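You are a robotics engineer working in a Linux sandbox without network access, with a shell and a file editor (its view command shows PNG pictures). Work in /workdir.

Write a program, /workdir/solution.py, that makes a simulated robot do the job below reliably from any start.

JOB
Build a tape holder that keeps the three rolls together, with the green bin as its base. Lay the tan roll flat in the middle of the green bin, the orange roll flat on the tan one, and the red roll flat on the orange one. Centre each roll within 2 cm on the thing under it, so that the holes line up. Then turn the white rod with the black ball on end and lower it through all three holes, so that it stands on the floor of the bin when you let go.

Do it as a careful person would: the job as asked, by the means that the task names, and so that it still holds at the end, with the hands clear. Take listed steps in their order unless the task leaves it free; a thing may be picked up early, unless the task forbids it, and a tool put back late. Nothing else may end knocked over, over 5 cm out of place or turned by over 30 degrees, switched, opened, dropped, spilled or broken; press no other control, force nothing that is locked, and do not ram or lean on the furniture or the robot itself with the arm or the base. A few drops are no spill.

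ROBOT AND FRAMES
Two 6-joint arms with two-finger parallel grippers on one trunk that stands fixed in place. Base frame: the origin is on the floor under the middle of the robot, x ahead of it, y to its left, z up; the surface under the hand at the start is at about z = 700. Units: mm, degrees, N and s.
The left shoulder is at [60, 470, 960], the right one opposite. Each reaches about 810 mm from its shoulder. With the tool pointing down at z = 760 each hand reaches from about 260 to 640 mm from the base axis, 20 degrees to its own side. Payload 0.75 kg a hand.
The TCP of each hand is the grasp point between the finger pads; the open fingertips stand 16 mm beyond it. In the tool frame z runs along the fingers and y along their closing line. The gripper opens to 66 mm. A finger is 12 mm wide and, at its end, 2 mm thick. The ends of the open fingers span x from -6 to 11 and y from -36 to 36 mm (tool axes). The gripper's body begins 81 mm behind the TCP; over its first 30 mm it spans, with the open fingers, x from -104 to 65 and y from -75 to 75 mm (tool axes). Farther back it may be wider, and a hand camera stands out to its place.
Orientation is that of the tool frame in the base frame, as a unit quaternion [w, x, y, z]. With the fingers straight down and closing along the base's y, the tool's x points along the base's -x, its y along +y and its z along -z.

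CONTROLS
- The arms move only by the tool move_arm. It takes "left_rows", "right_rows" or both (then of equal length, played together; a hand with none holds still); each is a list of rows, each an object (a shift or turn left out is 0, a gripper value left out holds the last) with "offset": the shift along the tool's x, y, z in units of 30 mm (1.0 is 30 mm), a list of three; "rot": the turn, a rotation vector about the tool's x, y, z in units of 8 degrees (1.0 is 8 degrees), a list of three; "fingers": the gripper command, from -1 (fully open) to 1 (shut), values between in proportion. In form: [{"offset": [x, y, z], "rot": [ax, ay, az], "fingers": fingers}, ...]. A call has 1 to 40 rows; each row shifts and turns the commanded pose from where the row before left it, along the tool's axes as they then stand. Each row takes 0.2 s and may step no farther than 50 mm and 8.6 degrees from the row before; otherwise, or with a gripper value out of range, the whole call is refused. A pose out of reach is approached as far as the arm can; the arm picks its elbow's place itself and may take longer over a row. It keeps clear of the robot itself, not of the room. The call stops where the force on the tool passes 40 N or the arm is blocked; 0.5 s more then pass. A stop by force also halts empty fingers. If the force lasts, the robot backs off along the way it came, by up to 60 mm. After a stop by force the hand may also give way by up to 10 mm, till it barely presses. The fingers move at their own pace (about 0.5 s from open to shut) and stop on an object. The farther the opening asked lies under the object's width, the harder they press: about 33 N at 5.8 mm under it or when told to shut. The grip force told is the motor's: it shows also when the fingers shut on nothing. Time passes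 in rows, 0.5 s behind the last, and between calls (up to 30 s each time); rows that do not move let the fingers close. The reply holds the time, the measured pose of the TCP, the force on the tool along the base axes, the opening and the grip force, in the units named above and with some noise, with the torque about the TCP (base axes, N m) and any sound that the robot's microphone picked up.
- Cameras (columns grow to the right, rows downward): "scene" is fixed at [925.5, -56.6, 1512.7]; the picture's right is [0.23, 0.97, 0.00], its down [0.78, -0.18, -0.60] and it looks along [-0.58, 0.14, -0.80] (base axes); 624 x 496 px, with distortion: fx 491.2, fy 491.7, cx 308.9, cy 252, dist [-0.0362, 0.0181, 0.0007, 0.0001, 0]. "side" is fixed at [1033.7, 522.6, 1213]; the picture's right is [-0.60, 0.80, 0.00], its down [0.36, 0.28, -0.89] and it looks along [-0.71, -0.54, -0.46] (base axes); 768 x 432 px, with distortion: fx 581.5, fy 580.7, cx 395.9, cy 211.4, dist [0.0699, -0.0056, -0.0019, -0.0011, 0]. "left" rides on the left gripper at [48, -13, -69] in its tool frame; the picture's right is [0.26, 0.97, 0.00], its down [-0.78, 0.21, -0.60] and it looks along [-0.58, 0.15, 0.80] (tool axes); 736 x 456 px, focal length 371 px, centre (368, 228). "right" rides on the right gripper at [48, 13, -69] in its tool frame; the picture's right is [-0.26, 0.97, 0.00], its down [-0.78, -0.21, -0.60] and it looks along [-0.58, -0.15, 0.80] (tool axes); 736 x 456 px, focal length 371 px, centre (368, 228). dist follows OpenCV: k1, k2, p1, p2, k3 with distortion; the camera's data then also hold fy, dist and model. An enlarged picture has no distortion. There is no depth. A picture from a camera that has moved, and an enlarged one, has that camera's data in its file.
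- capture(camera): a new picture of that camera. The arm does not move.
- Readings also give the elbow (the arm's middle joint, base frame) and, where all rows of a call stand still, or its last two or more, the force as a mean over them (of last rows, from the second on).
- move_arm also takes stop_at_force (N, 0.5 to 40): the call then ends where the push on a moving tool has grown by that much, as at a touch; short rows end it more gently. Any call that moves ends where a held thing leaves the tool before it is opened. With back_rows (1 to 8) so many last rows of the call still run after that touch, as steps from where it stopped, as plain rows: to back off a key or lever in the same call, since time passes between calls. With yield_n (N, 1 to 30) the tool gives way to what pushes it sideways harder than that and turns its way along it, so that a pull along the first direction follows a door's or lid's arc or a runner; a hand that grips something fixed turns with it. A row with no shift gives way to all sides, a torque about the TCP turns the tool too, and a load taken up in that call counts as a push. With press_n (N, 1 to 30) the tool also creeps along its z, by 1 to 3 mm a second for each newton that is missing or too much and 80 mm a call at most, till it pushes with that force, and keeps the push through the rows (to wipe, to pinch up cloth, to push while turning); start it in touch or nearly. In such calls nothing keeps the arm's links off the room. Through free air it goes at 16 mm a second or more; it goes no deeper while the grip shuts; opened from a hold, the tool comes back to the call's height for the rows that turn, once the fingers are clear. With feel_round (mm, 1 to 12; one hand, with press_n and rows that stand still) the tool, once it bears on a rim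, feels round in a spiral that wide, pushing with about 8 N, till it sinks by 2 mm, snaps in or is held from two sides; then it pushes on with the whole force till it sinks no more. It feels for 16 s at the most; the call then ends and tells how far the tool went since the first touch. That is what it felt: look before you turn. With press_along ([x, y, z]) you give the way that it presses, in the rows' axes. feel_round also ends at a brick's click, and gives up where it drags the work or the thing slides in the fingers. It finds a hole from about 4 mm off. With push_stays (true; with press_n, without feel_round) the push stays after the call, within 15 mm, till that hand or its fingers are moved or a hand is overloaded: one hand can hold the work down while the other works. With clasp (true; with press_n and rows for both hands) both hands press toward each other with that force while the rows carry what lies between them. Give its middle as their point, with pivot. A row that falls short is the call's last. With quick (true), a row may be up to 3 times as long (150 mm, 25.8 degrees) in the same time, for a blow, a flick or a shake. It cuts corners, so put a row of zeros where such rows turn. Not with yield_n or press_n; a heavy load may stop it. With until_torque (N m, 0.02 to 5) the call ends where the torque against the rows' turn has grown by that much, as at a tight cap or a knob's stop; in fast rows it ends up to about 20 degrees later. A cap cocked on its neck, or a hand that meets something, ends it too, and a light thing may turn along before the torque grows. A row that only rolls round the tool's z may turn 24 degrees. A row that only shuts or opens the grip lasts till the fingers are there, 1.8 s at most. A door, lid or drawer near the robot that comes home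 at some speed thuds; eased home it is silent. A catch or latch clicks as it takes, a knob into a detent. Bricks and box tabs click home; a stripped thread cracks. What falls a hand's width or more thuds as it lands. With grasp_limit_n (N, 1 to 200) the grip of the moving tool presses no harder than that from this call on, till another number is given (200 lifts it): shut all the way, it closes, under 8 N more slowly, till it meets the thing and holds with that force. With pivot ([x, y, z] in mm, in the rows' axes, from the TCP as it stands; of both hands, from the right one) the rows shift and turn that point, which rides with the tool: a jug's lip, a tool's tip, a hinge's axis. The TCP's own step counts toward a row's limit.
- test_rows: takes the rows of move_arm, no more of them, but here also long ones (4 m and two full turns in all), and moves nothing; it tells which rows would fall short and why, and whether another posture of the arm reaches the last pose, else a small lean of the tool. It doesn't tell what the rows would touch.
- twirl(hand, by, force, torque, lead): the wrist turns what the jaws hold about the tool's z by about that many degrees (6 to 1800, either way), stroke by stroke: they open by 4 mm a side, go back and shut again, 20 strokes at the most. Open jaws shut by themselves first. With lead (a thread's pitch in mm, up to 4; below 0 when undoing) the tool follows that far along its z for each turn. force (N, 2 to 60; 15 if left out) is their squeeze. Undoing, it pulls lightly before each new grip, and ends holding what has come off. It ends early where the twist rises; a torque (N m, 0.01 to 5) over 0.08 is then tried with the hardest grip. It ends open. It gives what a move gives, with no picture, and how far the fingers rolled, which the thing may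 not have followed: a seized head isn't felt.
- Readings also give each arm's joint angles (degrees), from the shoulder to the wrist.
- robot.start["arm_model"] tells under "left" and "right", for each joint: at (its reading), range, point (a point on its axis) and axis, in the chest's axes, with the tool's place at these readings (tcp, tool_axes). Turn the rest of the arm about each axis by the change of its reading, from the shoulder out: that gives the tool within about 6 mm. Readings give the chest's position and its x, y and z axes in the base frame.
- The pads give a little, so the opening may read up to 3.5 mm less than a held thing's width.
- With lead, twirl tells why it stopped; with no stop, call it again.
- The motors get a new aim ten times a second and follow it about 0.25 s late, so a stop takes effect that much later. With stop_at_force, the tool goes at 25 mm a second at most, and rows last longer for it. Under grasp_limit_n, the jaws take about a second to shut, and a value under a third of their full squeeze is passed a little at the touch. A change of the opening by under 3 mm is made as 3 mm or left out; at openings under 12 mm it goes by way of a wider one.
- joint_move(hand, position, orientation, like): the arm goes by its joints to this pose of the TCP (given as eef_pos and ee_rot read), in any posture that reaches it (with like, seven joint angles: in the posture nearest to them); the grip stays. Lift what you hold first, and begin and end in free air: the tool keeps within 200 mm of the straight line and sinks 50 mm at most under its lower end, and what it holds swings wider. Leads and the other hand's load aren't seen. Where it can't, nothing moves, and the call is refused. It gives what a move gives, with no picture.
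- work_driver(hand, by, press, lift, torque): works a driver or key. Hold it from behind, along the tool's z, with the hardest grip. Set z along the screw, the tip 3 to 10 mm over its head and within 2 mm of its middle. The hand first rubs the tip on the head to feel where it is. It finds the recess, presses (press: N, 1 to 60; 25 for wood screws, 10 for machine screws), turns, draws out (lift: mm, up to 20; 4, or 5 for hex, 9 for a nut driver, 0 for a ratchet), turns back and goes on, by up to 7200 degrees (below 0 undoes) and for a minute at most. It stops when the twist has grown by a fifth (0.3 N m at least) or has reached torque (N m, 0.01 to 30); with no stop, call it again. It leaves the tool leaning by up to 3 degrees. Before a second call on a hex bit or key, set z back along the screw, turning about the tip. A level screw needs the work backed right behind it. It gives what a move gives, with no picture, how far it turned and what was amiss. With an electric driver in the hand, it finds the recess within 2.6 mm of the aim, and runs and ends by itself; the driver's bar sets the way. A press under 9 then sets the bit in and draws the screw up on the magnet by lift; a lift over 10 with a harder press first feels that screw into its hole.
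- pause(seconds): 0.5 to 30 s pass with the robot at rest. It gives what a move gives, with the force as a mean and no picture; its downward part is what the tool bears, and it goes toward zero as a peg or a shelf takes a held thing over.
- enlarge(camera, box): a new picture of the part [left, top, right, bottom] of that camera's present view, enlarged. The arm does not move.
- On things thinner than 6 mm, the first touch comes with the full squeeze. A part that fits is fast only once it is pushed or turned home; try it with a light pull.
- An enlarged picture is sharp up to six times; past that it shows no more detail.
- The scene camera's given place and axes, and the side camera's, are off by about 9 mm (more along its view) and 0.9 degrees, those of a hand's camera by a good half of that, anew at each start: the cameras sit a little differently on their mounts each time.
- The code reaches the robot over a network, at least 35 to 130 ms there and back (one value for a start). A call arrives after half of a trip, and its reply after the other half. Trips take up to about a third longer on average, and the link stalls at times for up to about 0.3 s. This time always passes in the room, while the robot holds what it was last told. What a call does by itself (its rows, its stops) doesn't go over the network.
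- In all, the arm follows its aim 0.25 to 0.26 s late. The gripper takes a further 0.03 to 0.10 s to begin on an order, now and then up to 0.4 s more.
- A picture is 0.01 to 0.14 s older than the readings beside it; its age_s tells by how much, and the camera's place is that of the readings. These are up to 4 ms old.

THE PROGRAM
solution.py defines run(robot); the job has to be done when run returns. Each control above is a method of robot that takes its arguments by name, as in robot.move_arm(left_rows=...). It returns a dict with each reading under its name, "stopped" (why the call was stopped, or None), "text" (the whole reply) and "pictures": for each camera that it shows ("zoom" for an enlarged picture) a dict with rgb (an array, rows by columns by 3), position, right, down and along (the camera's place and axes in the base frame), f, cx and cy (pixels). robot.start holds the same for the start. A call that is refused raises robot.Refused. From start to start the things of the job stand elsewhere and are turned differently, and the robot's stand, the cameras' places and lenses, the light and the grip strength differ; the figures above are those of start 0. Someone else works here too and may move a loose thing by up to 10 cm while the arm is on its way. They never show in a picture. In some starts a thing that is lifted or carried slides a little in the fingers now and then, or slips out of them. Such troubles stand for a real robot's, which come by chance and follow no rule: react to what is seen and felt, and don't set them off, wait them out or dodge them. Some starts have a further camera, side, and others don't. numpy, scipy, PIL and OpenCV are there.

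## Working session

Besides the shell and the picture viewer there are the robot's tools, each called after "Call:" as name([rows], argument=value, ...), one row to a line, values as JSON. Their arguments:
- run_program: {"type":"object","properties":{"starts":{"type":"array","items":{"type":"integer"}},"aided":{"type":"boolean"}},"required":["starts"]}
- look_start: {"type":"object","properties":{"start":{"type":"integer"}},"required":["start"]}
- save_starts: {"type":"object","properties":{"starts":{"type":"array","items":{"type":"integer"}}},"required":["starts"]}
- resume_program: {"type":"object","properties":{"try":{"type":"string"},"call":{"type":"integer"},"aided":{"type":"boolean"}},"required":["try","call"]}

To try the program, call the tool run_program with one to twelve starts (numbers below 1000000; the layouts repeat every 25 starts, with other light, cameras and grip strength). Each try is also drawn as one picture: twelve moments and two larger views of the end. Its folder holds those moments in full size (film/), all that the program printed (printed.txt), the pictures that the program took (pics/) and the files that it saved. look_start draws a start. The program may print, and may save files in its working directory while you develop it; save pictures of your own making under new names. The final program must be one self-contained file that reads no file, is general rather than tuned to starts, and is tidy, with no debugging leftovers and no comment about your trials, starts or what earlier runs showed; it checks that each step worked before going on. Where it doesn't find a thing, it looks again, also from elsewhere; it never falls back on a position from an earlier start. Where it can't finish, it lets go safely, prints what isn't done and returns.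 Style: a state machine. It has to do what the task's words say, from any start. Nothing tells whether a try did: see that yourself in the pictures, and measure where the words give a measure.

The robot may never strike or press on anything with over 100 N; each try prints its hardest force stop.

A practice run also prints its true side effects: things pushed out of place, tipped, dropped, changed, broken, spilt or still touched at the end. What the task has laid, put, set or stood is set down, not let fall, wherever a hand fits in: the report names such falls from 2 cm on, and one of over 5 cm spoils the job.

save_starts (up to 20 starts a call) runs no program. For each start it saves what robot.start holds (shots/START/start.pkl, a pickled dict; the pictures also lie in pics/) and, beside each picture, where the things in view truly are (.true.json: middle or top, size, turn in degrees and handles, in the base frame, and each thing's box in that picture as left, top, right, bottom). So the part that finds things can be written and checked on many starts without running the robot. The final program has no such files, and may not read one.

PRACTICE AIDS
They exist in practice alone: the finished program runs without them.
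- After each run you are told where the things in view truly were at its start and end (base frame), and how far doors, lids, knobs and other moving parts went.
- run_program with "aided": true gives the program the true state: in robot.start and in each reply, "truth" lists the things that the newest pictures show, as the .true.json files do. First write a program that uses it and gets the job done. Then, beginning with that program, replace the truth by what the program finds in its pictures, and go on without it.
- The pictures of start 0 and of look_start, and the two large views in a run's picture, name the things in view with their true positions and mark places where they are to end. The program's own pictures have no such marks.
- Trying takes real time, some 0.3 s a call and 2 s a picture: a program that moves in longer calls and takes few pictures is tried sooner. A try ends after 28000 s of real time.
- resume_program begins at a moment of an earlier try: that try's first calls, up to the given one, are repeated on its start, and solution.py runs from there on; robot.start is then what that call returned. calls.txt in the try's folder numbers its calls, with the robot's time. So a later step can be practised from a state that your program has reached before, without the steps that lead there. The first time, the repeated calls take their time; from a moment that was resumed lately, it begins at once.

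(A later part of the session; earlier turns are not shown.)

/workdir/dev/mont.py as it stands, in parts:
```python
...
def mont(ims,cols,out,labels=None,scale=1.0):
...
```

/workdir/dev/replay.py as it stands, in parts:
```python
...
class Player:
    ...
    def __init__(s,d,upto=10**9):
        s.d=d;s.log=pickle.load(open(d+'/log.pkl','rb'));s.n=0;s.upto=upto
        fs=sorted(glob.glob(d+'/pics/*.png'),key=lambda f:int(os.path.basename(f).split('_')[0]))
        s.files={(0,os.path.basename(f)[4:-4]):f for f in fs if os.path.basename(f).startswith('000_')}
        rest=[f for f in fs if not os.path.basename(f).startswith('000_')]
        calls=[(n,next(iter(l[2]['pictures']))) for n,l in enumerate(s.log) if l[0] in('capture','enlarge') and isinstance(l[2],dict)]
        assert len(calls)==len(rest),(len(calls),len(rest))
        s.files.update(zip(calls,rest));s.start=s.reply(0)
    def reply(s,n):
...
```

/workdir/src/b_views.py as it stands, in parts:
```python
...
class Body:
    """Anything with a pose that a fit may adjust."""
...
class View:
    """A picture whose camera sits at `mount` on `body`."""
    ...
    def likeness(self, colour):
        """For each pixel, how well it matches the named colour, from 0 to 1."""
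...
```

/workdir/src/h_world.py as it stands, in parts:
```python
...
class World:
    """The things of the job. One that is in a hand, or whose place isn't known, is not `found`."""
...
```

View /tmp/m.png

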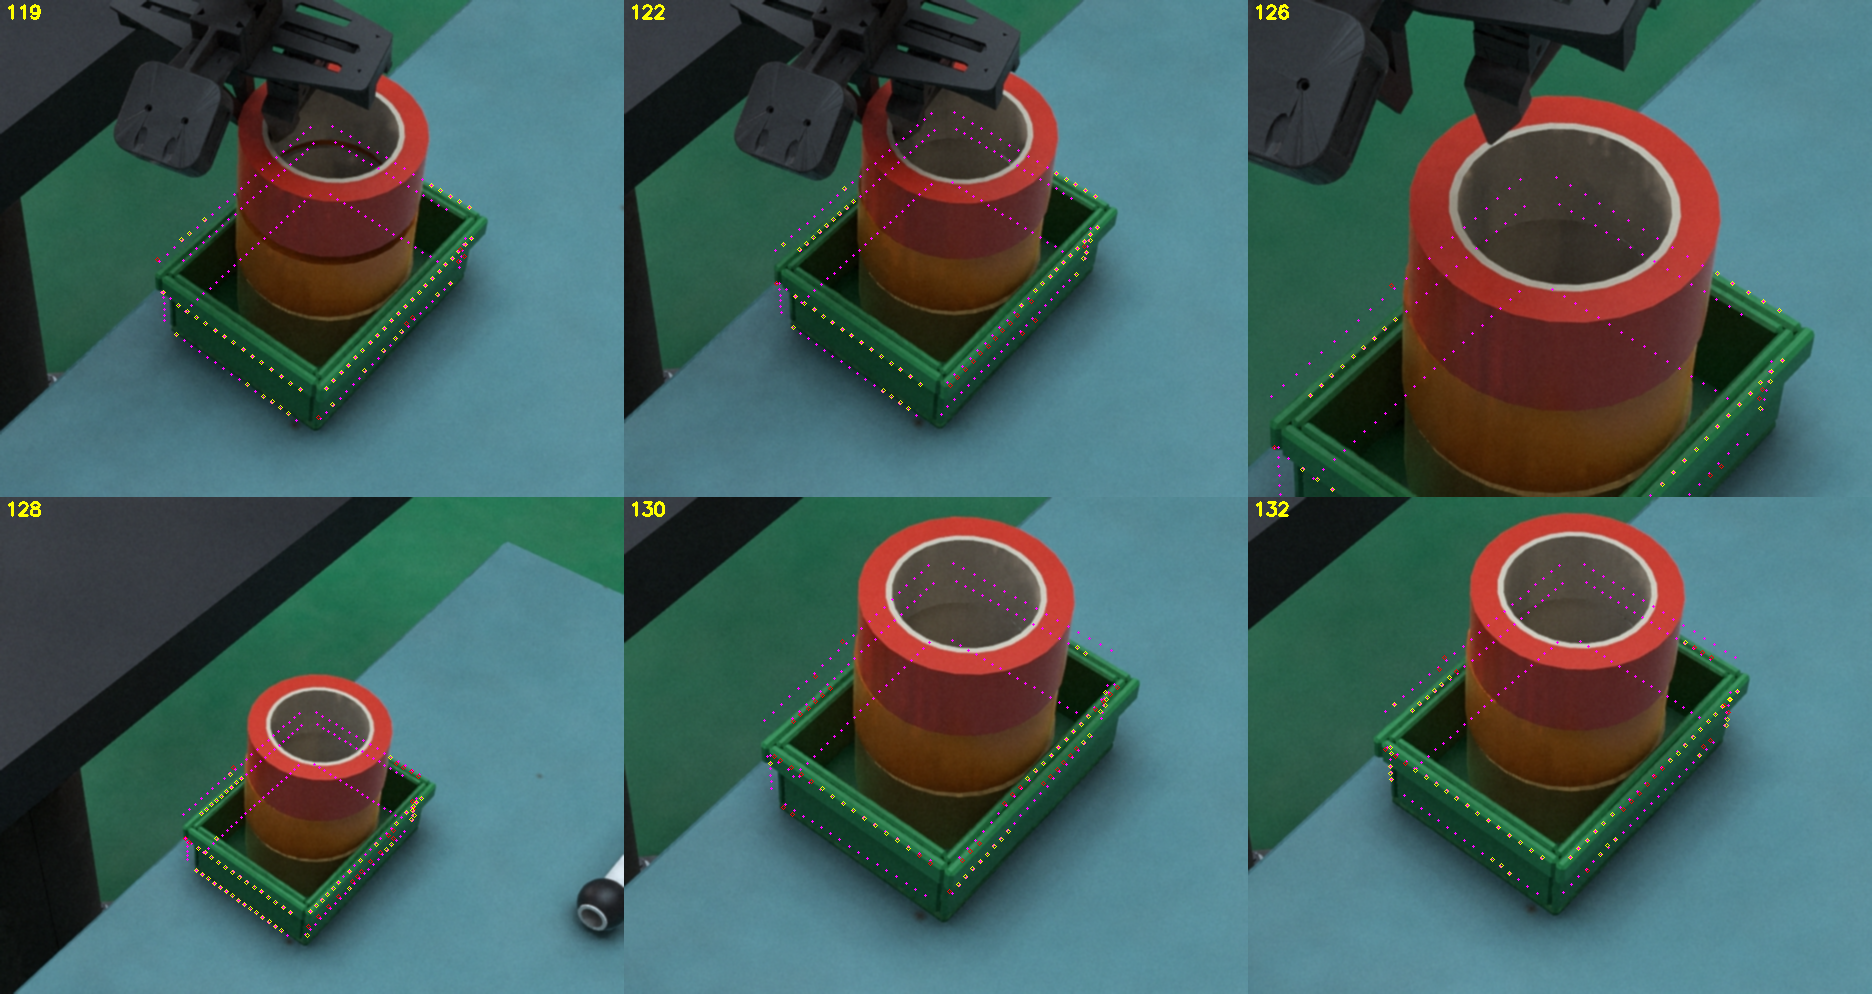

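```bash
cd /workdir/dev && cat > v3.py <<'E'
from replay import *
P=Player('/workdir/runs/020_start11');W=World(P);g=W.views['scene'].gains;print(g)
v=View(P.reply(132)['pictures']['zoom'],Body(np.eye(4)),g)
crop=(slice(120,440),slice(100,520))
hsv=cv2.cvtColor(v.rgb,cv2.COLOR_RGB2HSV)
ims=[np.clip(v.rgb[crop][:,:,::-1]*255*1.8,0,255).astype(np.uint8)]
for m in (v.likeness('green'),v.likeness('bin'),(hsv[...,0]-100)/100,hsv[...,1],v.likeness('black')): ims.append(cv2.cvtColor((np.clip(m[crop],0,1)*255).astype(np.uint8),cv2.COLOR_GRAY2BGR))
mont(ims,3,'/tmp/m.png',['rgb','green','bin','hue100-200','sat','black'],1.4)
for y in range(352,392,3): print(y,(v.rgb[y,215]*255).round(),hsv[y,215].round(2))
for y in range(175,225,4): print(y,(v.rgb[y,180]*255).round(),hsv[y,180].round(2))
E
python3 v3.py
```

```text
[0.91 1.   1.06]
352 [20. 50. 33.] [146.55   0.59   0.19]
355 [26. 52. 48.] [171.93   0.5    0.2 ]
358 [37. 59. 66.] [193.55   0.44   0.26]
361 [40. 65. 71.] [191.6    0.44   0.28]
364 [42. 68. 75.] [192.66   0.44   0.29]
367 [47. 73. 81.] [193.99   0.42   0.32]
370 [50. 78. 85.] [191.11   0.41   0.33]
373 [51. 83. 89.] [189.34   0.42   0.35]
376 [55. 89. 95.] [188.59   0.42   0.37]
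379 [ 58.  92. 100.] [190.87   0.41   0.39]
382 [ 60.  95. 103.] [191.79   0.41   0.4 ]
385 [ 62.  98. 106.] [191.32   0.42   0.42]
388 [ 66. 104. 114.] [192.38   0.42   0.45]
391 [ 67. 105. 114.] [191.45   0.41   0.45]
175 [45. 93. 73.] [154.86   0.52   0.36]
179 [45. 93. 74.] [156.91   0.51   0.36]
183 [48. 94. 76.] [156.54   0.49   0.37]
187 [46. 92. 75.] [158.2    0.5    0.36]
191 [ 44. 102.  73.] [150.02   0.57   0.4 ]
195 [ 56. 131.  86.] [143.94   0.57   0.52]
199 [ 40. 102.  62.] [141.32   0.61   0.4 ]
203 [27. 86. 46.] [139.29   0.68   0.34]
207 [ 56. 124.  82.] [143.23   0.55   0.49]
211 [35. 89. 51.] [137.89   0.61   0.35]
215 [27. 58. 28.] [122.59   0.54   0.23]
219 [19. 30. 11.] [95.32  0.64  0.12]
223 [20. 32. 13.] [97.73  0.61  0.13]
```

View /tmp/m.png

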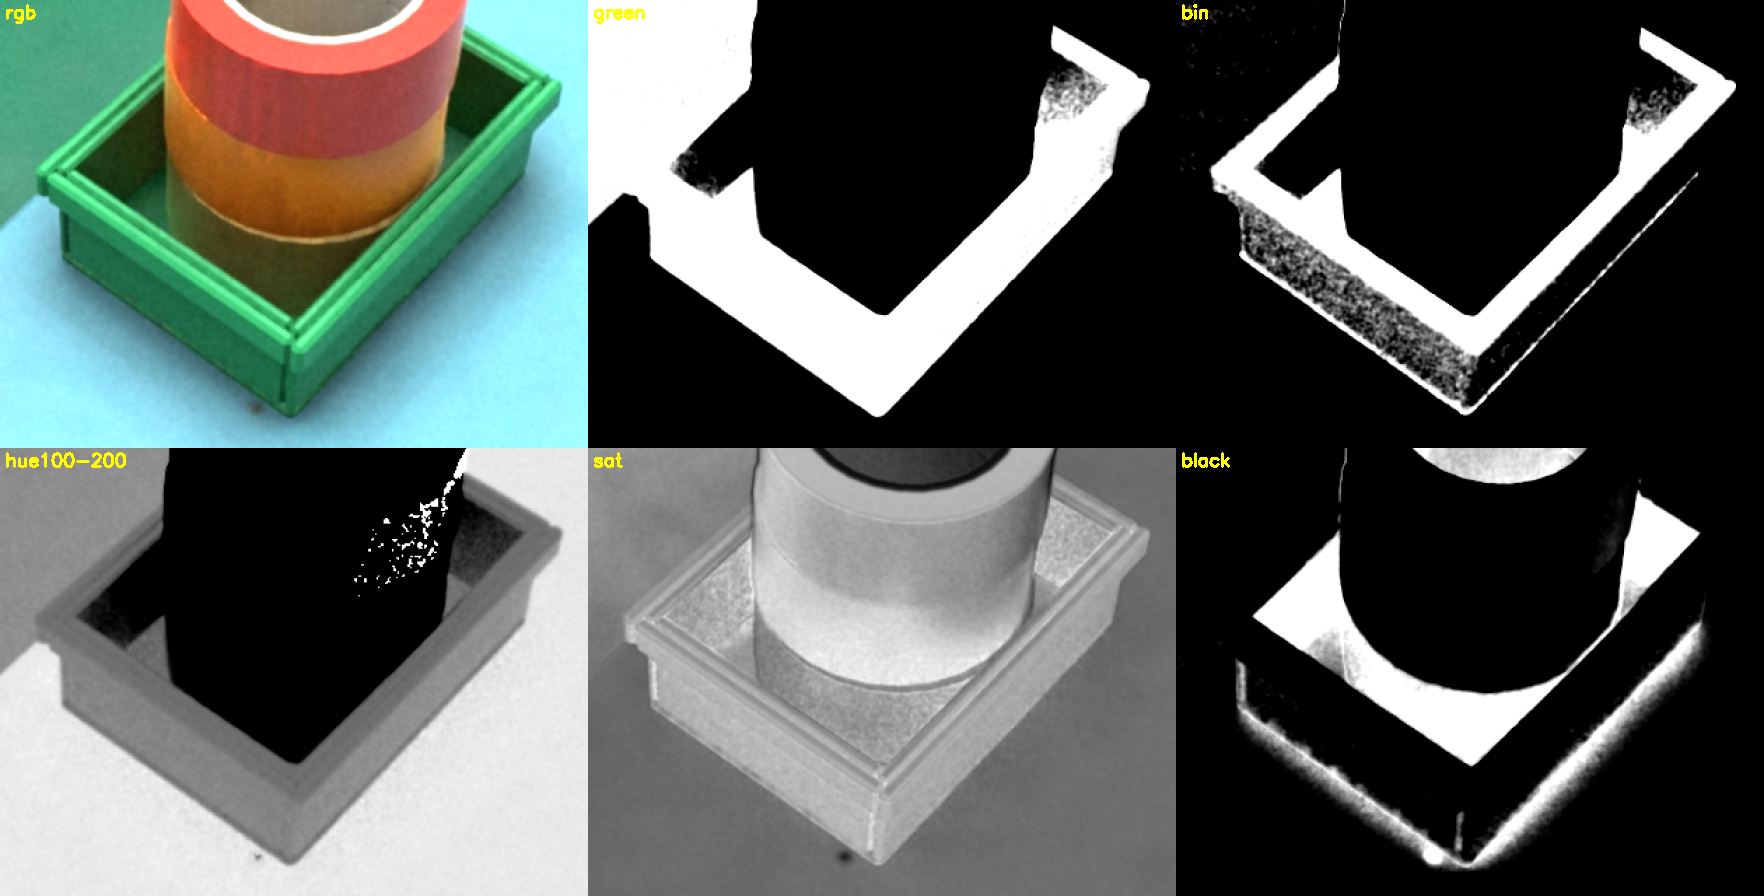

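```bash
cd /workdir; wc -l src/*.py; cat dev/build.sh; cat src/a_geometry.py src/b_views.py
```

```text
  122 src/a_geometry.py
  107 src/b_views.py
  267 src/c_things.py
  141 src/d_fit.py
   79 src/e_find.py
   47 src/f_chain.py
  134 src/g_arm.py
  316 src/h_world.py
  396 src/i_plan.py
  296 src/j_job.py
 1905 total
#!/bin/bash
cd /workdir; cat src/*.py > solution.py
if [ "$1" != "final" ]; then cat dev/diag.py >> solution.py; fi
if [ "$1" = "noside" ]; then sed -i 's/^NOSIDE=False/NOSIDE=True/' solution.py; fi
python3 -m py_compile solution.py && wc -l solution.py
"""Stacks three tape rolls in the green bin and stands the rod in their holes.

Things are found by fitting their outlines to the pictures. The same fits tell where the soft
arms truly are and how a thing sits in the fingers. A state machine (Job) moves one thing at a time.
"""
import collections
import contextlib
import copy
import enum
import functools
import itertools

import cv2
import numpy as np
from scipy.spatial.transform import Rotation

TABLE_Z = 700.0
UP = np.array([0.0, 0.0, 1.0])
DOWN = np.diag([-1.0, 1.0, -1.0])  # The tool's axes with the fingers straight down.
HANDS = ("left", "right")


# ---------------------------------------------------------------- geometry
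# A pose is a 4 x 4 matrix. Lengths are in mm, angles in degrees.

def unit(v):
    v = np.asarray(v, float)
    return v / (np.linalg.norm(v, axis=-1, keepdims=True) + 1e-12)


def heading(angle):
    return np.array([np.cos(np.radians(angle)), np.sin(np.radians(angle)), 0.0])


def bearing(v):
    return np.degrees(np.arctan2(v[1], v[0]))


def wrap(angle, period=360.0):
    return (angle + period / 2) % period - period / 2


def angle_between(a, b):
    return np.degrees(np.arccos(np.clip(unit(a) @ unit(b), -1, 1)))


def turn(vector):
    """The rotation matrix of a rotation vector."""
    return cv2.Rodrigues(np.radians(np.asarray(vector, float)))[0]


def about_y(angle):
    c, s = np.cos(np.radians(angle)), np.sin(np.radians(angle))
    return np.array([[c, 0, s], [0, 1, 0], [-s, 0, c]])


def about_z(angle):
    c, s = np.cos(np.radians(angle)), np.sin(np.radians(angle))
    return np.array([[c, -s, 0], [s, c, 0], [0, 0, 1]])


def turn_vector(matrix):
    return Rotation.from_matrix(matrix).as_rotvec(degrees=True)


def turn_onto(a, b):
    """The smallest rotation that takes direction a to direction b."""
    return turn(unit(np.cross(a, b)) * angle_between(a, b))


def pose(position=(0, 0, 0), axes=None):
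    result = np.eye(4)
    result[:3, 3] = position
    if axes is not None:
        result[:3, :3] = axes
    return result


def inverse(frame):
    return pose(-frame[:3, :3].T @ frame[:3, 3], frame[:3, :3].T)


def to_world(frame, points):
    return np.asarray(points, float) @ frame[:3, :3].T + frame[:3, 3]


def to_local(frame, points):
    return (np.asarray(points, float) - frame[:3, 3]) @ frame[:3, :3]


def moved(frame, shift=(0, 0, 0), rotation=(0, 0, 0)):
    """The pose shifted, and turned about its own origin, along the world's axes."""
    return pose(frame[:3, 3] + shift, turn(rotation) @ frame[:3, :3])


def raised(frame, height):
    return pose(frame[:3, 3] + height * UP, frame[:3, :3])


def backed(tool, distance):
    """The tool's pose drawn back along its fingers."""
    return tool @ pose(-distance * UP)


def difference(a, b):
    """The shift and the rotation vector that lead from pose b to pose a."""
    return np.r_[a[:3, 3] - b[:3, 3], turn_vector(a[:3, :3] @ b[:3, :3].T)]


def apart(a, b):
    """The distance between two points, seen from above."""
    return np.hypot(a[0] - b[0], a[1] - b[1])


def blend(a, b, share):
    step = difference(b, a) * share
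    return moved(a, step[:3], step[3:])


def ramp(x, low, high):
    return np.clip((x - low) / (high - low), 0.0, 1.0)


# ---------------------------------------------------------------- pictures

TABLE_COLOUR = np.array([0.59, 0.925, 1.0])
# Hue ramps up between the first two numbers and down between the next two;
# the last two are the ramp of the saturation.
HUES = {
    "red": (-28, -18, 10, 16, 0.18, 0.30),
    "orange": (11, 17, 33, 39, 0.22, 0.34),
    "tan": (32, 38, 66, 85, 0.14, 0.26),
    "warm": (-28, -18, 66, 85, 0.16, 0.28),
    "green": (105, 122, 158, 172, 0.25, 0.40),
    "bin": (115, 128, 148, 154, 0.30, 0.45),
    "table": (170, 180, 205, 220, 0.12, 0.22),
}


def colour_balance(rgb, gains=(1, 1, 1)):
    """Channel gains that take a camera's colour cast out, judged by the table if that is in view."""
    small = rgb[::4, ::4].astype(np.float32) / 255
    hue, sat, val = cv2.split(cv2.cvtColor(small, cv2.COLOR_RGB2HSV))
    table = (hue > 176) & (hue < 206) & (sat > 0.2) & (sat < 0.6) & (val > 0.4) & (val < 0.97)
    if table.mean() < 0.04:
        return np.float32(gains)
    gains = TABLE_COLOUR / np.median(small[table], axis=0)
    return np.clip(gains / gains[1], 0.85, 1.18).astype(np.float32)


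def camera_pose(picture):
    axes = np.array([picture["right"], picture["down"], picture["along"]], float).T
    return pose(picture["position"], Rotation.from_matrix(axes).as_matrix())


class Body:
    """Anything with a pose that a fit may adjust."""

    def __init__(self, frame):
        self.pose = np.array(frame, float)

    @property
    def position(self):
        return self.pose[:3, 3]


class View:
    """A picture whose camera sits at `mount` on `body`."""

    def __init__(self, picture, body, gains, mount=None):
        self.body, self.gains = body, gains
        self.mount = np.eye(4) if mount is None else mount
        self.focal = np.array([picture["f"], picture.get("fy", picture["f"])], float)
        self.centre = np.array([picture["cx"], picture["cy"]], float) - 0.5
        self.dist = picture.get("dist")
        raw = np.asarray(picture["rgb"], np.float32) / 255
        self.rgb = cv2.GaussianBlur(raw, (0, 0), 0.8) * gains
        self.size = np.array(self.rgb.shape[1::-1])
        self.maps = {}

    @property
    def camera(self):
        return self.body.pose @ self.mount

    def project(self, points):
        local = to_local(self.camera, points)
        flat = local[..., :2] / np.maximum(local[..., 2:], 1.0)
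        if self.dist is not None:
            k1, k2, p1, p2, k3 = self.dist
            x, y = np.moveaxis(np.clip(flat, -1.5, 1.5), -1, 0)
            r = x * x + y * y
            s = 1 + r * (k1 + r * (k2 + r * k3))
            flat = np.stack([x * s + 2 * p1 * x * y + p2 * (r + 2 * x * x),
                             y * s + 2 * p2 * x * y + p1 * (r + 2 * y * y)], -1)
        return flat * self.focal + self.centre

    def depth(self, points):
        return to_local(self.camera, points)[..., 2]

    def shows(self, points, margin=3):
        pixels = self.project(points)
        inside = np.all((pixels > margin) & (pixels < self.size - 1 - margin), axis=-1)
        return inside & (self.depth(points) > 15)

    def likeness(self, colour):
        """For each pixel, how well it matches the named colour, from 0 to 1."""
        if colour not in self.maps:
            hue, sat, val = cv2.split(cv2.cvtColor(self.rgb, cv2.COLOR_RGB2HSV))
            if colour in ("white", "grey"):
                match = ramp(-sat, -0.28, -0.16) * ramp(val, 0.38, 0.55)
            elif colour == "black":
                match = ramp(-val, -0.42, -0.28) * ramp(-sat * val, -0.16, -0.10)
            else:
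                a, b, c, d, pale, strong = HUES[colour]
                hue = np.where(hue > 300, hue - 360, hue)
                match = (ramp(hue, a, b) * ramp(-hue, -d, -c) * ramp(sat, pale, strong)
                         * ramp(sat * val, 0.03, 0.07))
            self.maps[colour] = match.astype(np.float32)
        return self.maps[colour]

    def amount(self, colour, points):
        """How much of the colour the picture shows at those of the points that it takes in."""
        pixels = self.project(points)[self.shows(points)]
        return self.sample(self.likeness(colour), pixels[None]).mean() if len(pixels) else 0.0

    @staticmethod
    def sample(image, pixels, border=cv2.BORDER_REPLICATE):
        return cv2.remap(image, pixels.astype(np.float32), None, cv2.INTER_LINEAR, borderMode=border)
```

```bash
cd /workdir; cat src/c_things.py src/d_fit.py
```

```text
# ---------------------------------------------------------------- the things

def box_gap(offsets, half):
    """The distance from a box about the origin; below 0 inside it."""
    beyond = abs(offsets) - half
    return np.linalg.norm(np.maximum(beyond, 0), axis=-1) + np.minimum(beyond.max(-1), 0)


def ring_gap(points, inner, outer, low, high, axis=2):
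    """The distance from a hollow cylinder about one of the axes; below 0 inside it."""
    radius = np.linalg.norm(np.delete(points, axis, -1), axis=-1)
    offsets = np.stack([radius - (inner + outer) / 2, points[..., axis] - (low + high) / 2], -1)
    return box_gap(offsets, [(outer - inner) / 2, (high - low) / 2])


def circle(count):
    return np.array([heading(angle) for angle in np.arange(count) * 360 / count])


def rectangle(half, z):
    unit_square = [p for s in np.linspace(-1, 1, 9) for p in ((s, -1, 1), (s, 1, 1), (-1, s, 1), (1, s, 1))]
    return np.array(unit_square) * [*half, z]


class Edges:
    """Points on a thing's edges, with the edges' directions and the way to their coloured side."""

    def __init__(self):
        self.parts = []

    def add(self, points, along, inward, colour, crease=False, keep=True):
        """A crease is a fold within the colour that is brighter on the inward side."""
        points = np.asarray(points, float)
        keep = np.broadcast_to(keep, len(points))
        self.parts.append([np.broadcast_to(a, points.shape)[keep] for a in (points, along, inward)]
                          + [np.full(keep.sum(), colour, "U8"), np.full(keep.sum(), crease)])

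    def line(self, a, b, count, inward, colour, crease=False):
        a, b = np.asarray(a, float), np.asarray(b, float)
        share = (np.arange(count)[:, None] + 0.5) / count
        self.add(a + share * (b - a), unit(b - a), inward, colour, crease)

    def flanks(self, eye, axis, radius, low, high, count, colour):
        """The two straight outlines of a cylinder about `axis` through the origin."""
        across = eye - (eye @ axis) * axis
        if np.linalg.norm(across) < 1.1 * radius:
            return
        cos = radius / np.linalg.norm(across)
        for side in (-1, 1):
            out = cos * unit(across) + side * np.sqrt(1 - cos * cos) * np.cross(axis, unit(across))
            self.line(radius * out + low * axis, radius * out + high * axis, count, -out, colour)

    def arrays(self):
        return [np.concatenate(column) for column in zip(*self.parts)]


class Thing(Body):
    """A thing of the job. In its own frame it tells:

    edges(eye): the edges that can be seen from there.
    gap(points): how far the points are from it.
    marks(): colours, with points where a picture shows them (weight over 0) or doesn't.
    coloured_right(view): whether the picture shows its colours where it is thought to be.
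    rest is the height of its origin over what it lies on; yaws are the turns that look different
    when it lies flat; tilts are those it may have after a fall; hull is points that enclose it.
    """

    AXIS = UP

    def __init__(self):
        super().__init__(np.eye(4))
        self.found = self.handled = self.laid = False

    @property
    def axis(self):
        return self.pose[:3, :3] @ self.AXIS

    @property
    def tilt(self):
        """How far it is from lying flat."""
        return 90 - abs(90 - angle_between(self.axis, UP))

    @property
    def points(self):
        return to_world(self.pose, self.hull)

    def lies_on(self, base, slack=5.0):
        """Whether no part of its underside is more than `slack` off that height."""
        return abs(self.position[2] - self.rest - base) + self.radius * np.sin(np.radians(self.tilt)) < slack

    def level(self, base):
        """Takes it to lie flat at that height."""
        axes = turn_onto(self.axis, self.flat_axis(self.axis)) @ self.pose[:3, :3]
        self.pose = pose([*self.position[:2], base + self.rest], axes)

    @staticmethod
    def flat_axis(axis):
        """The nearest direction that its axis has when it lies flat."""
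        return UP if axis[2] >= 0 else -UP

    def distance(self, points):
        return self.gap(to_local(self.pose, points))


class Roll(Thing):
    """A roll of tape; its z is its axis and its origin its middle."""

    OUTER, CORE, HOLE, WALL_MIDDLE = 54.7, 40.8, 38.0, 44.6
    radius, yaws, tilts = 55.0, range(1), (14, 28, 55, 90)

    def __init__(self, colour, height):
        super().__init__()
        self.name, self.colour, self.rest = colour + " roll", colour, height / 2
        self.hull = np.vstack([self.OUTER * circle(16) + z * UP for z in (-self.rest, 0, self.rest)])

    def edges(self, eye):
        out = circle(72 if np.linalg.norm(eye) > 160 else 180)
        along = np.cross(UP, out)
        face = UP * self.rest * np.sign(eye[2])
        side_seen = np.sum(unit(eye - self.OUTER * out) * out, axis=1)
        edges = Edges()
        edges.add(self.OUTER * out - face, along, face, "warm", keep=side_seen > 0.05)
        edges.flanks(eye, UP, self.OUTER, 3 - self.rest, self.rest - 3, 8, "warm")
        if abs(eye[2]) > self.rest + 8:
            edges.add(self.CORE * out + face, along, out, "warm")
            edges.add(self.OUTER * out + face, along, -out, "warm", keep=side_seen < -0.02)
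            edges.add(self.OUTER * out + face, along, -out, "warm", True, keep=side_seen > 0.1)
        else:
            edges.add(self.OUTER * out + face, along, -face, "warm", keep=side_seen > 0.05)
        return edges

    def gap(self, points):
        return ring_gap(points, self.HOLE, self.OUTER, -self.rest, self.rest)

    def marks(self):
        ring, top = circle(24), self.rest * UP
        return [(self.colour, 47 * ring + top, 0.6), (self.colour, 52 * ring, 0.4),
                ("warm", 22 * ring + top, -0.4), ("warm", 70 * ring + top, -0.4)]

    def coloured_right(self, view):
        out = circle(36)
        points = to_world(self.pose, np.r_[self.OUTER * out - UP * self.rest / 2, 50 * out])
        amounts = {colour: view.amount(colour, points) for colour in ("tan", "orange", "red")}
        return amounts[self.colour] >= max(0.12, *amounts.values())


class Bin(Thing):
    """The open bin; its x is its long axis and its origin the middle of its underside."""

    LIP, BODY, INSIDE = np.array([85.8, 65.8]), np.array([79.7, 59.7]), np.array([75.0, 55.0])
    RIM_Z, LIP_Z, FLOOR_Z = 59.5, 46.5, 6.3
    name, radius, rest, yaws, tilts = "green bin", 108.0, 0.0, range(0, 180, 10), ()
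    hull = np.array(list(itertools.product((-LIP[0], LIP[0]), (-LIP[1], LIP[1]), (0, RIM_Z))))

    def edges(self, eye):
        edges = Edges()
        for axis, sign in itertools.product((0, 1), (-1, 1)):
            out, along = np.eye(3)[axis] * sign, np.eye(3)[1 - axis]
            if eye @ out < self.LIP[axis]:
                levels = [(self.LIP, self.RIM_Z - 0.6, -out, False)]
            else:
                levels = [(self.BODY, 0.5, UP, False), (self.LIP, self.LIP_Z, UP, True)]
            if eye @ out < self.INSIDE[axis] - 25:
                levels += [(self.INSIDE, self.RIM_Z - 0.8, out, True), (self.INSIDE, self.FLOOR_Z, -out, True)]
            for half, z, inward, crease in levels:
                middle, reach = out * half[axis] + UP * z, along * (half[1 - axis] - 7)
                edges.line(middle - reach, middle + reach, 22 if axis else 16, inward, "green", crease)
        for sx, sy in itertools.product((-1, 1), repeat=2):
            corner = np.r_[(self.BODY - 0.3) * (sx, sy), 0]
            if (eye[0] * sx > self.BODY[0]) != (eye[1] * sy > self.BODY[1]):
                edges.line(corner + 4 * UP, corner + 40 * UP, 6, -corner, "green")
        return edges

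    def gap(self, points):
        def block(half, low, high):
            return box_gap(points - UP * (low + high) / 2, np.r_[half, (high - low) / 2])

        outside = np.minimum(block(self.BODY, 0, self.RIM_Z), block(self.LIP, self.LIP_Z, self.RIM_Z))
        return np.maximum(outside, -block(self.INSIDE, self.FLOOR_Z, 400))

    def marks(self):
        return [("bin", rectangle(self.LIP - 6, self.RIM_Z), 0.6), ("bin", rectangle(self.BODY - 6, 0), 0.4),
                ("bin", rectangle(self.LIP + 12, self.RIM_Z), -0.5), ("bin", rectangle(self.BODY + 14, 0), -0.5)]

    def coloured_right(self, view):
        return view.amount("green", to_world(self.pose, rectangle(self.LIP - 5, self.RIM_Z))) > 0.3


class Rod(Thing):
    """The rod; its x points from the yoke to the ball and its origin is its middle."""

    HALF, TUBE, BALL, BALL_X, YOKE, YOKE_X = 100.0, 12.7, 21.0, 82.0, 27.0, -58.0
    AXIS = np.array([1.0, 0, 0])
    name, radius, rest, yaws, tilts = "rod", 105.0, 21.0, range(0, 360, 8), (-30, -15, 15, 30, 50, 70, 90)
    hull = np.vstack([np.roll(circle(8), 1, axis=1) * radius + [x, 0, 0] for x, radius in
                      ((-100, 21), (-60, 21), (-20, 13), (20, 13), (55, 13), (82, 21), (100, 13))])

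    @property
    def tilt(self):
        return abs(90 - angle_between(self.axis, UP))

    @staticmethod
    def flat_axis(axis):
        return unit(axis * [1, 1, 0])

    def level(self, base):
        self.pose = pose([*self.position[:2], base + self.rest], about_z(bearing(self.axis)))

    def point(self, x):
        return self.position + x * self.axis

    def edges(self, eye):
        axis, edges = self.AXIS, Edges()
        edges.flanks(eye, axis, self.TUBE, self.YOKE_X + 6, self.BALL_X - 22, 30, "white")
        middle = axis * self.BALL_X
        look = unit(eye - middle)
        cos = self.BALL / max(np.linalg.norm(eye - middle), 1.1 * self.BALL)
        first = unit(np.cross(look, axis + 1e-3))
        ring = circle(48) @ np.array([first, np.cross(look, first), look])
        out = cos * look + np.sqrt(1 - cos * cos) * ring
        edges.add(middle + self.BALL * out, np.cross(look, ring), -ring, "black", keep=abs(out[:, 0]) < 0.72)
        if unit(eye - axis * self.HALF)[0] > (0.15 if np.linalg.norm(eye - middle) < 250 else 0.4):
            out = np.roll(circle(32), 1, axis=1)
            end = np.where(out @ eye > self.TUBE, self.HALF - 1.3, self.HALF)[:, None] * axis
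            edges.add(end + self.TUBE * out, np.cross(axis, out), -out, "grey")
        return edges

    def gap(self, points):
        tube = ring_gap(points, -self.TUBE, self.TUBE, -self.HALF, self.HALF, axis=0)
        yoke = ring_gap(points, -self.YOKE, self.YOKE - 3, -self.HALF, self.YOKE_X, axis=0)
        ball = np.linalg.norm(points - [self.BALL_X, 0, 0], axis=-1) - self.BALL
        return np.minimum.reduce([tube, yoke, np.maximum(ball, points[..., 0] - self.HALF)])

    def marks(self):
        line = np.linspace(-50, 50, 14)[:, None] * self.AXIS
        return [("white", line, 0.65), ("black", (self.BALL_X - 3) * self.AXIS + 9 * circle(6), 0.35),
                ("white", np.r_[line + [0, 36, 0], line - [0, 36, 0]], -0.65)]

    def coloured_right(self, view):
        tube = np.split(self.point(np.linspace(-50, 58, 18)[:, None]), 3)
        ball = to_world(self.pose, 15 * np.roll(circle(12), 1, axis=1) + [self.BALL_X - 4, 0, 0])
        return (max(view.amount("white", part) for part in tube) > 0.35
                and (view.amount("black", ball) > 0.4 or not view.shows(ball).all()))


class Fingers(Thing):
    """The outlines of the two fingers as the hand's own camera sees them, in the tool frame."""

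    name, radius = "fingers", 80.0

    def __init__(self, opening):
        super().__init__()
        self.opening = opening

    def edges(self, eye):
        edges = Edges()
        for side in (-1, 1):
            y = side * self.opening / 2
            edges.line([8.5, y + side * 1.45, 16], [17.1, y + side * 15.6, -29], 20, [-1, -side, 0], "black")
            edges.line([-1.3, y, 16], [8.5, y, 16], 8, [0, side, -1], "black")
            edges.line([-1.3, y, 16], [-12.1, y, -29], 20, [1, side, 0], "black")
        return edges

    def gap(self, points):
        return np.ones(points.shape[:-1])


# ---------------------------------------------------------------- fitting models to pictures

def hidden(points, eye, solids):
    """Which of the points have one of the solids between them and the eye."""
    steps = np.r_[np.arange(3, 120, 3.0), np.arange(120, 420, 10.0)]
    rays = points[:, None] + unit(eye - points)[:, None] * steps[:, None]
    before = steps < np.linalg.norm(eye - points, axis=1)[:, None]
    blocked = np.zeros(len(points), bool)
    for solid in solids:
        if np.linalg.norm(solid.position - points.mean(0)) < 400 + solid.radius:
            blocked |= np.any((solid.distance(rays) < -1) & before, axis=1)
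    return blocked


class Match:
    """The edges that a picture shows near where a thing's model puts them."""

    def __init__(self, view, thing, reach, others=()):
        self.view, self.thing = view, thing
        eye = view.camera[:3, 3]
        local, along, inward, colours, creases = thing.edges(to_local(thing.pose, eye)).arrays()
        points = to_world(thing.pose, local)
        keep = view.shows(points, 5)
        if keep.any():
            keep[keep] = ~hidden(points[keep], eye, [thing, *(o for o in others if o is not thing)])
        local, along, inward, colours, creases, points = (
            a[keep] for a in (local, along, inward, colours, creases, points))
        pixels = view.project(points)
        tangent = unit(view.project(to_world(thing.pose, local + 0.5 * along)) - pixels)
        normal = tangent @ [[0, 1], [-1, 0]]
        inside = view.project(to_world(thing.pose, local + 0.5 * unit(inward))) - pixels
        normal *= -np.sign(np.sum(normal * inside, axis=1))[:, None]
        scale = view.focal[0] / view.depth(points)
        offset, found = np.zeros(len(points)), np.zeros(len(points), bool)
        for colour in set(colours):
            some = colours == colour
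            offset[some], found[some] = self.search(
                pixels[some], normal[some], reach * scale[some] + 1.5, colour, creases[some])
        covered = np.zeros(len(points), bool)  # By a finger or an arm, which are black.
        if len(points):
            dark = view.sample(view.likeness("black"), (pixels + 2 * normal)[None])[0] > 0.5
            covered = dark & (colours != "grey")
        self.expected = int(np.sum(found | ~covered))
        self.local, self.normal, self.scale = local[found], normal[found], scale[found]
        self.target = (pixels + offset[:, None] * normal)[found]
        self.crease = creases[found]

    def search(self, pixels, normal, reach, colour, crease):
        """Along each normal, the offset of the edge that best fits the colours on its two sides."""
        view, gap = self.view, 3
        width = int(min(reach.max(), 110)) + gap + 1
        offsets = np.arange(-width, width + 1.0)
        line = pixels[:, None] + offsets[:, None] * normal[:, None]
        sideways = 1.5 * (normal @ [[0, 1], [-1, 0]])[:, None]

        def profile(image):
            return sum(view.sample(image, line + k * sideways) for k in (-1, 0, 1)) / 3

        rgb, like = profile(view.rgb), profile(view.likeness(colour))
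        slope = np.linalg.norm(np.gradient(rgb, axis=1), axis=2)
        inner, outer = np.roll(like, gap, 1), np.roll(like, -gap, 1)
        light = rgb.sum(2) + 0.1
        darkening = 1 - np.roll(light, -gap, 1) / np.roll(light, gap, 1)
        fold = np.minimum(inner, outer) * ramp(darkening, 0.03, 0.3) * 0.7 * (reach < 25)[:, None]
        if colour == "green":  # The floor behind the bin is green too, but of a bluer kind.
            outer = np.roll(profile(view.likeness("bin")), -gap, 1) * (1 - 0.4 * ramp(abs(darkening), 0.1, 0.3))
        outline = inner * (1 - outer)
        score = np.where(crease[:, None], fold, outline) * ramp(slope, 0.004, 0.02)
        if colour not in ("black", "grey"):  # Where a black finger covers a thing, that isn't its edge.
            score *= 1 - np.roll(profile(view.likeness("black")), -gap - 1, 1)
        peak = (slope >= np.roll(slope, 1, 1)) & (slope > np.roll(slope, -1, 1))
        seen = np.all((line > gap) & (line < view.size - 1 - gap), axis=2)
        score *= peak & seen & (abs(offsets) <= np.minimum(reach, width - gap - 1)[:, None])
        rank = score * np.sqrt(slope) * (1 - 0.5 * (offsets / reach[:, None]) ** 2) * (score > 0.15)
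        best = np.clip(np.argmax(rank, axis=1), 1, len(offsets) - 2)
        rows = np.arange(len(pixels))
        a, b, c = (slope[rows, best + k] for k in (-1, 0, 1))
        fine = np.clip(0.5 * (a - c) / np.minimum(a - 2 * b + c, -1e-9), -0.5, 0.5)
        return offsets[best] + fine, rank[rows, best] > 0

    def errors(self):
        """How far each found edge lies outside the model's, in mm at the thing."""
        pixels = self.view.project(to_world(self.thing.pose, self.local))
        return np.sum((self.target - pixels) * self.normal, axis=1) / self.scale

    def slopes(self, body):
        """How the model's edges move outward as the body shifts and turns."""
        points = to_world(self.thing.pose, self.local)
        camera = self.view.camera
        local = to_local(camera, points)
        sight = np.c_[self.normal, -np.sum(self.normal * local[:, :2], axis=1) / local[:, 2]]
        push = sight @ camera[:3, :3].T
        sign = (body is self.thing) - (body is self.view.body)
        return sign * np.c_[push, np.radians(np.cross(points - body.position, push))]

    def good(self):
        return int(np.sum(abs(self.errors()) < 0.6 + 1.0 / self.scale))


class Fit:
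    """Adjusts the poses of the `free` bodies till the models' edges lie on the pictures' edges.

    sights: pairs of a view and a thing in it. free: for each body, how far it may be off
    (three shifts and three turns along the world's axes). reaches: how far to search, by turns.
    """

    def __init__(self, sights, free, reaches, others=()):
        self.before = {body: body.pose for body in free}
        stiffness = 1 / np.concatenate([np.asarray(free[body], float) for body in free]) ** 2
        for reach in reaches:
            self.matches = [Match(view, thing, reach, others) for view, thing in sights]
            for narrowing in (1.0, 0.5, 0.25, 0.15):
                system = np.diag(stiffness)
                pull = stiffness * np.concatenate([difference(self.before[body], body.pose) for body in free])
                for match in self.matches:
                    errors = match.errors()
                    noise = 0.3 + 0.5 / match.scale
                    spread = np.maximum(noise, reach * narrowing)
                    weights = 1 / (1 + (errors / spread) ** 2) ** 2 / (noise * spread) / 6
                    slopes = np.hstack([match.slopes(body) for body in free])
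                    system += slopes.T @ (slopes * weights[:, None])
                    pull += slopes.T @ (errors * weights)
                for body, step in zip(free, np.linalg.solve(system, pull).reshape(-1, 6)):
                    body.pose = moved(body.pose, step[:3], step[3:])

    def undo(self):
        for body, frame in self.before.items():
            body.pose = frame

    def share(self):
        """The share of the models' edge points that lie on edges of the pictures."""
        return sum(m.good() for m in self.matches) / max(sum(m.expected for m in self.matches), 1)

    def merit(self):
        return sum(m.good() ** 2 / max(m.expected, 1) for m in self.matches)

    def witnesses(self, thing, share=0.45):
        """The views that show the thing's edges where it is now thought to be."""
        return [m.view for m in self.matches if m.thing is thing and m.good() >= max(20, share * m.expected)]
```

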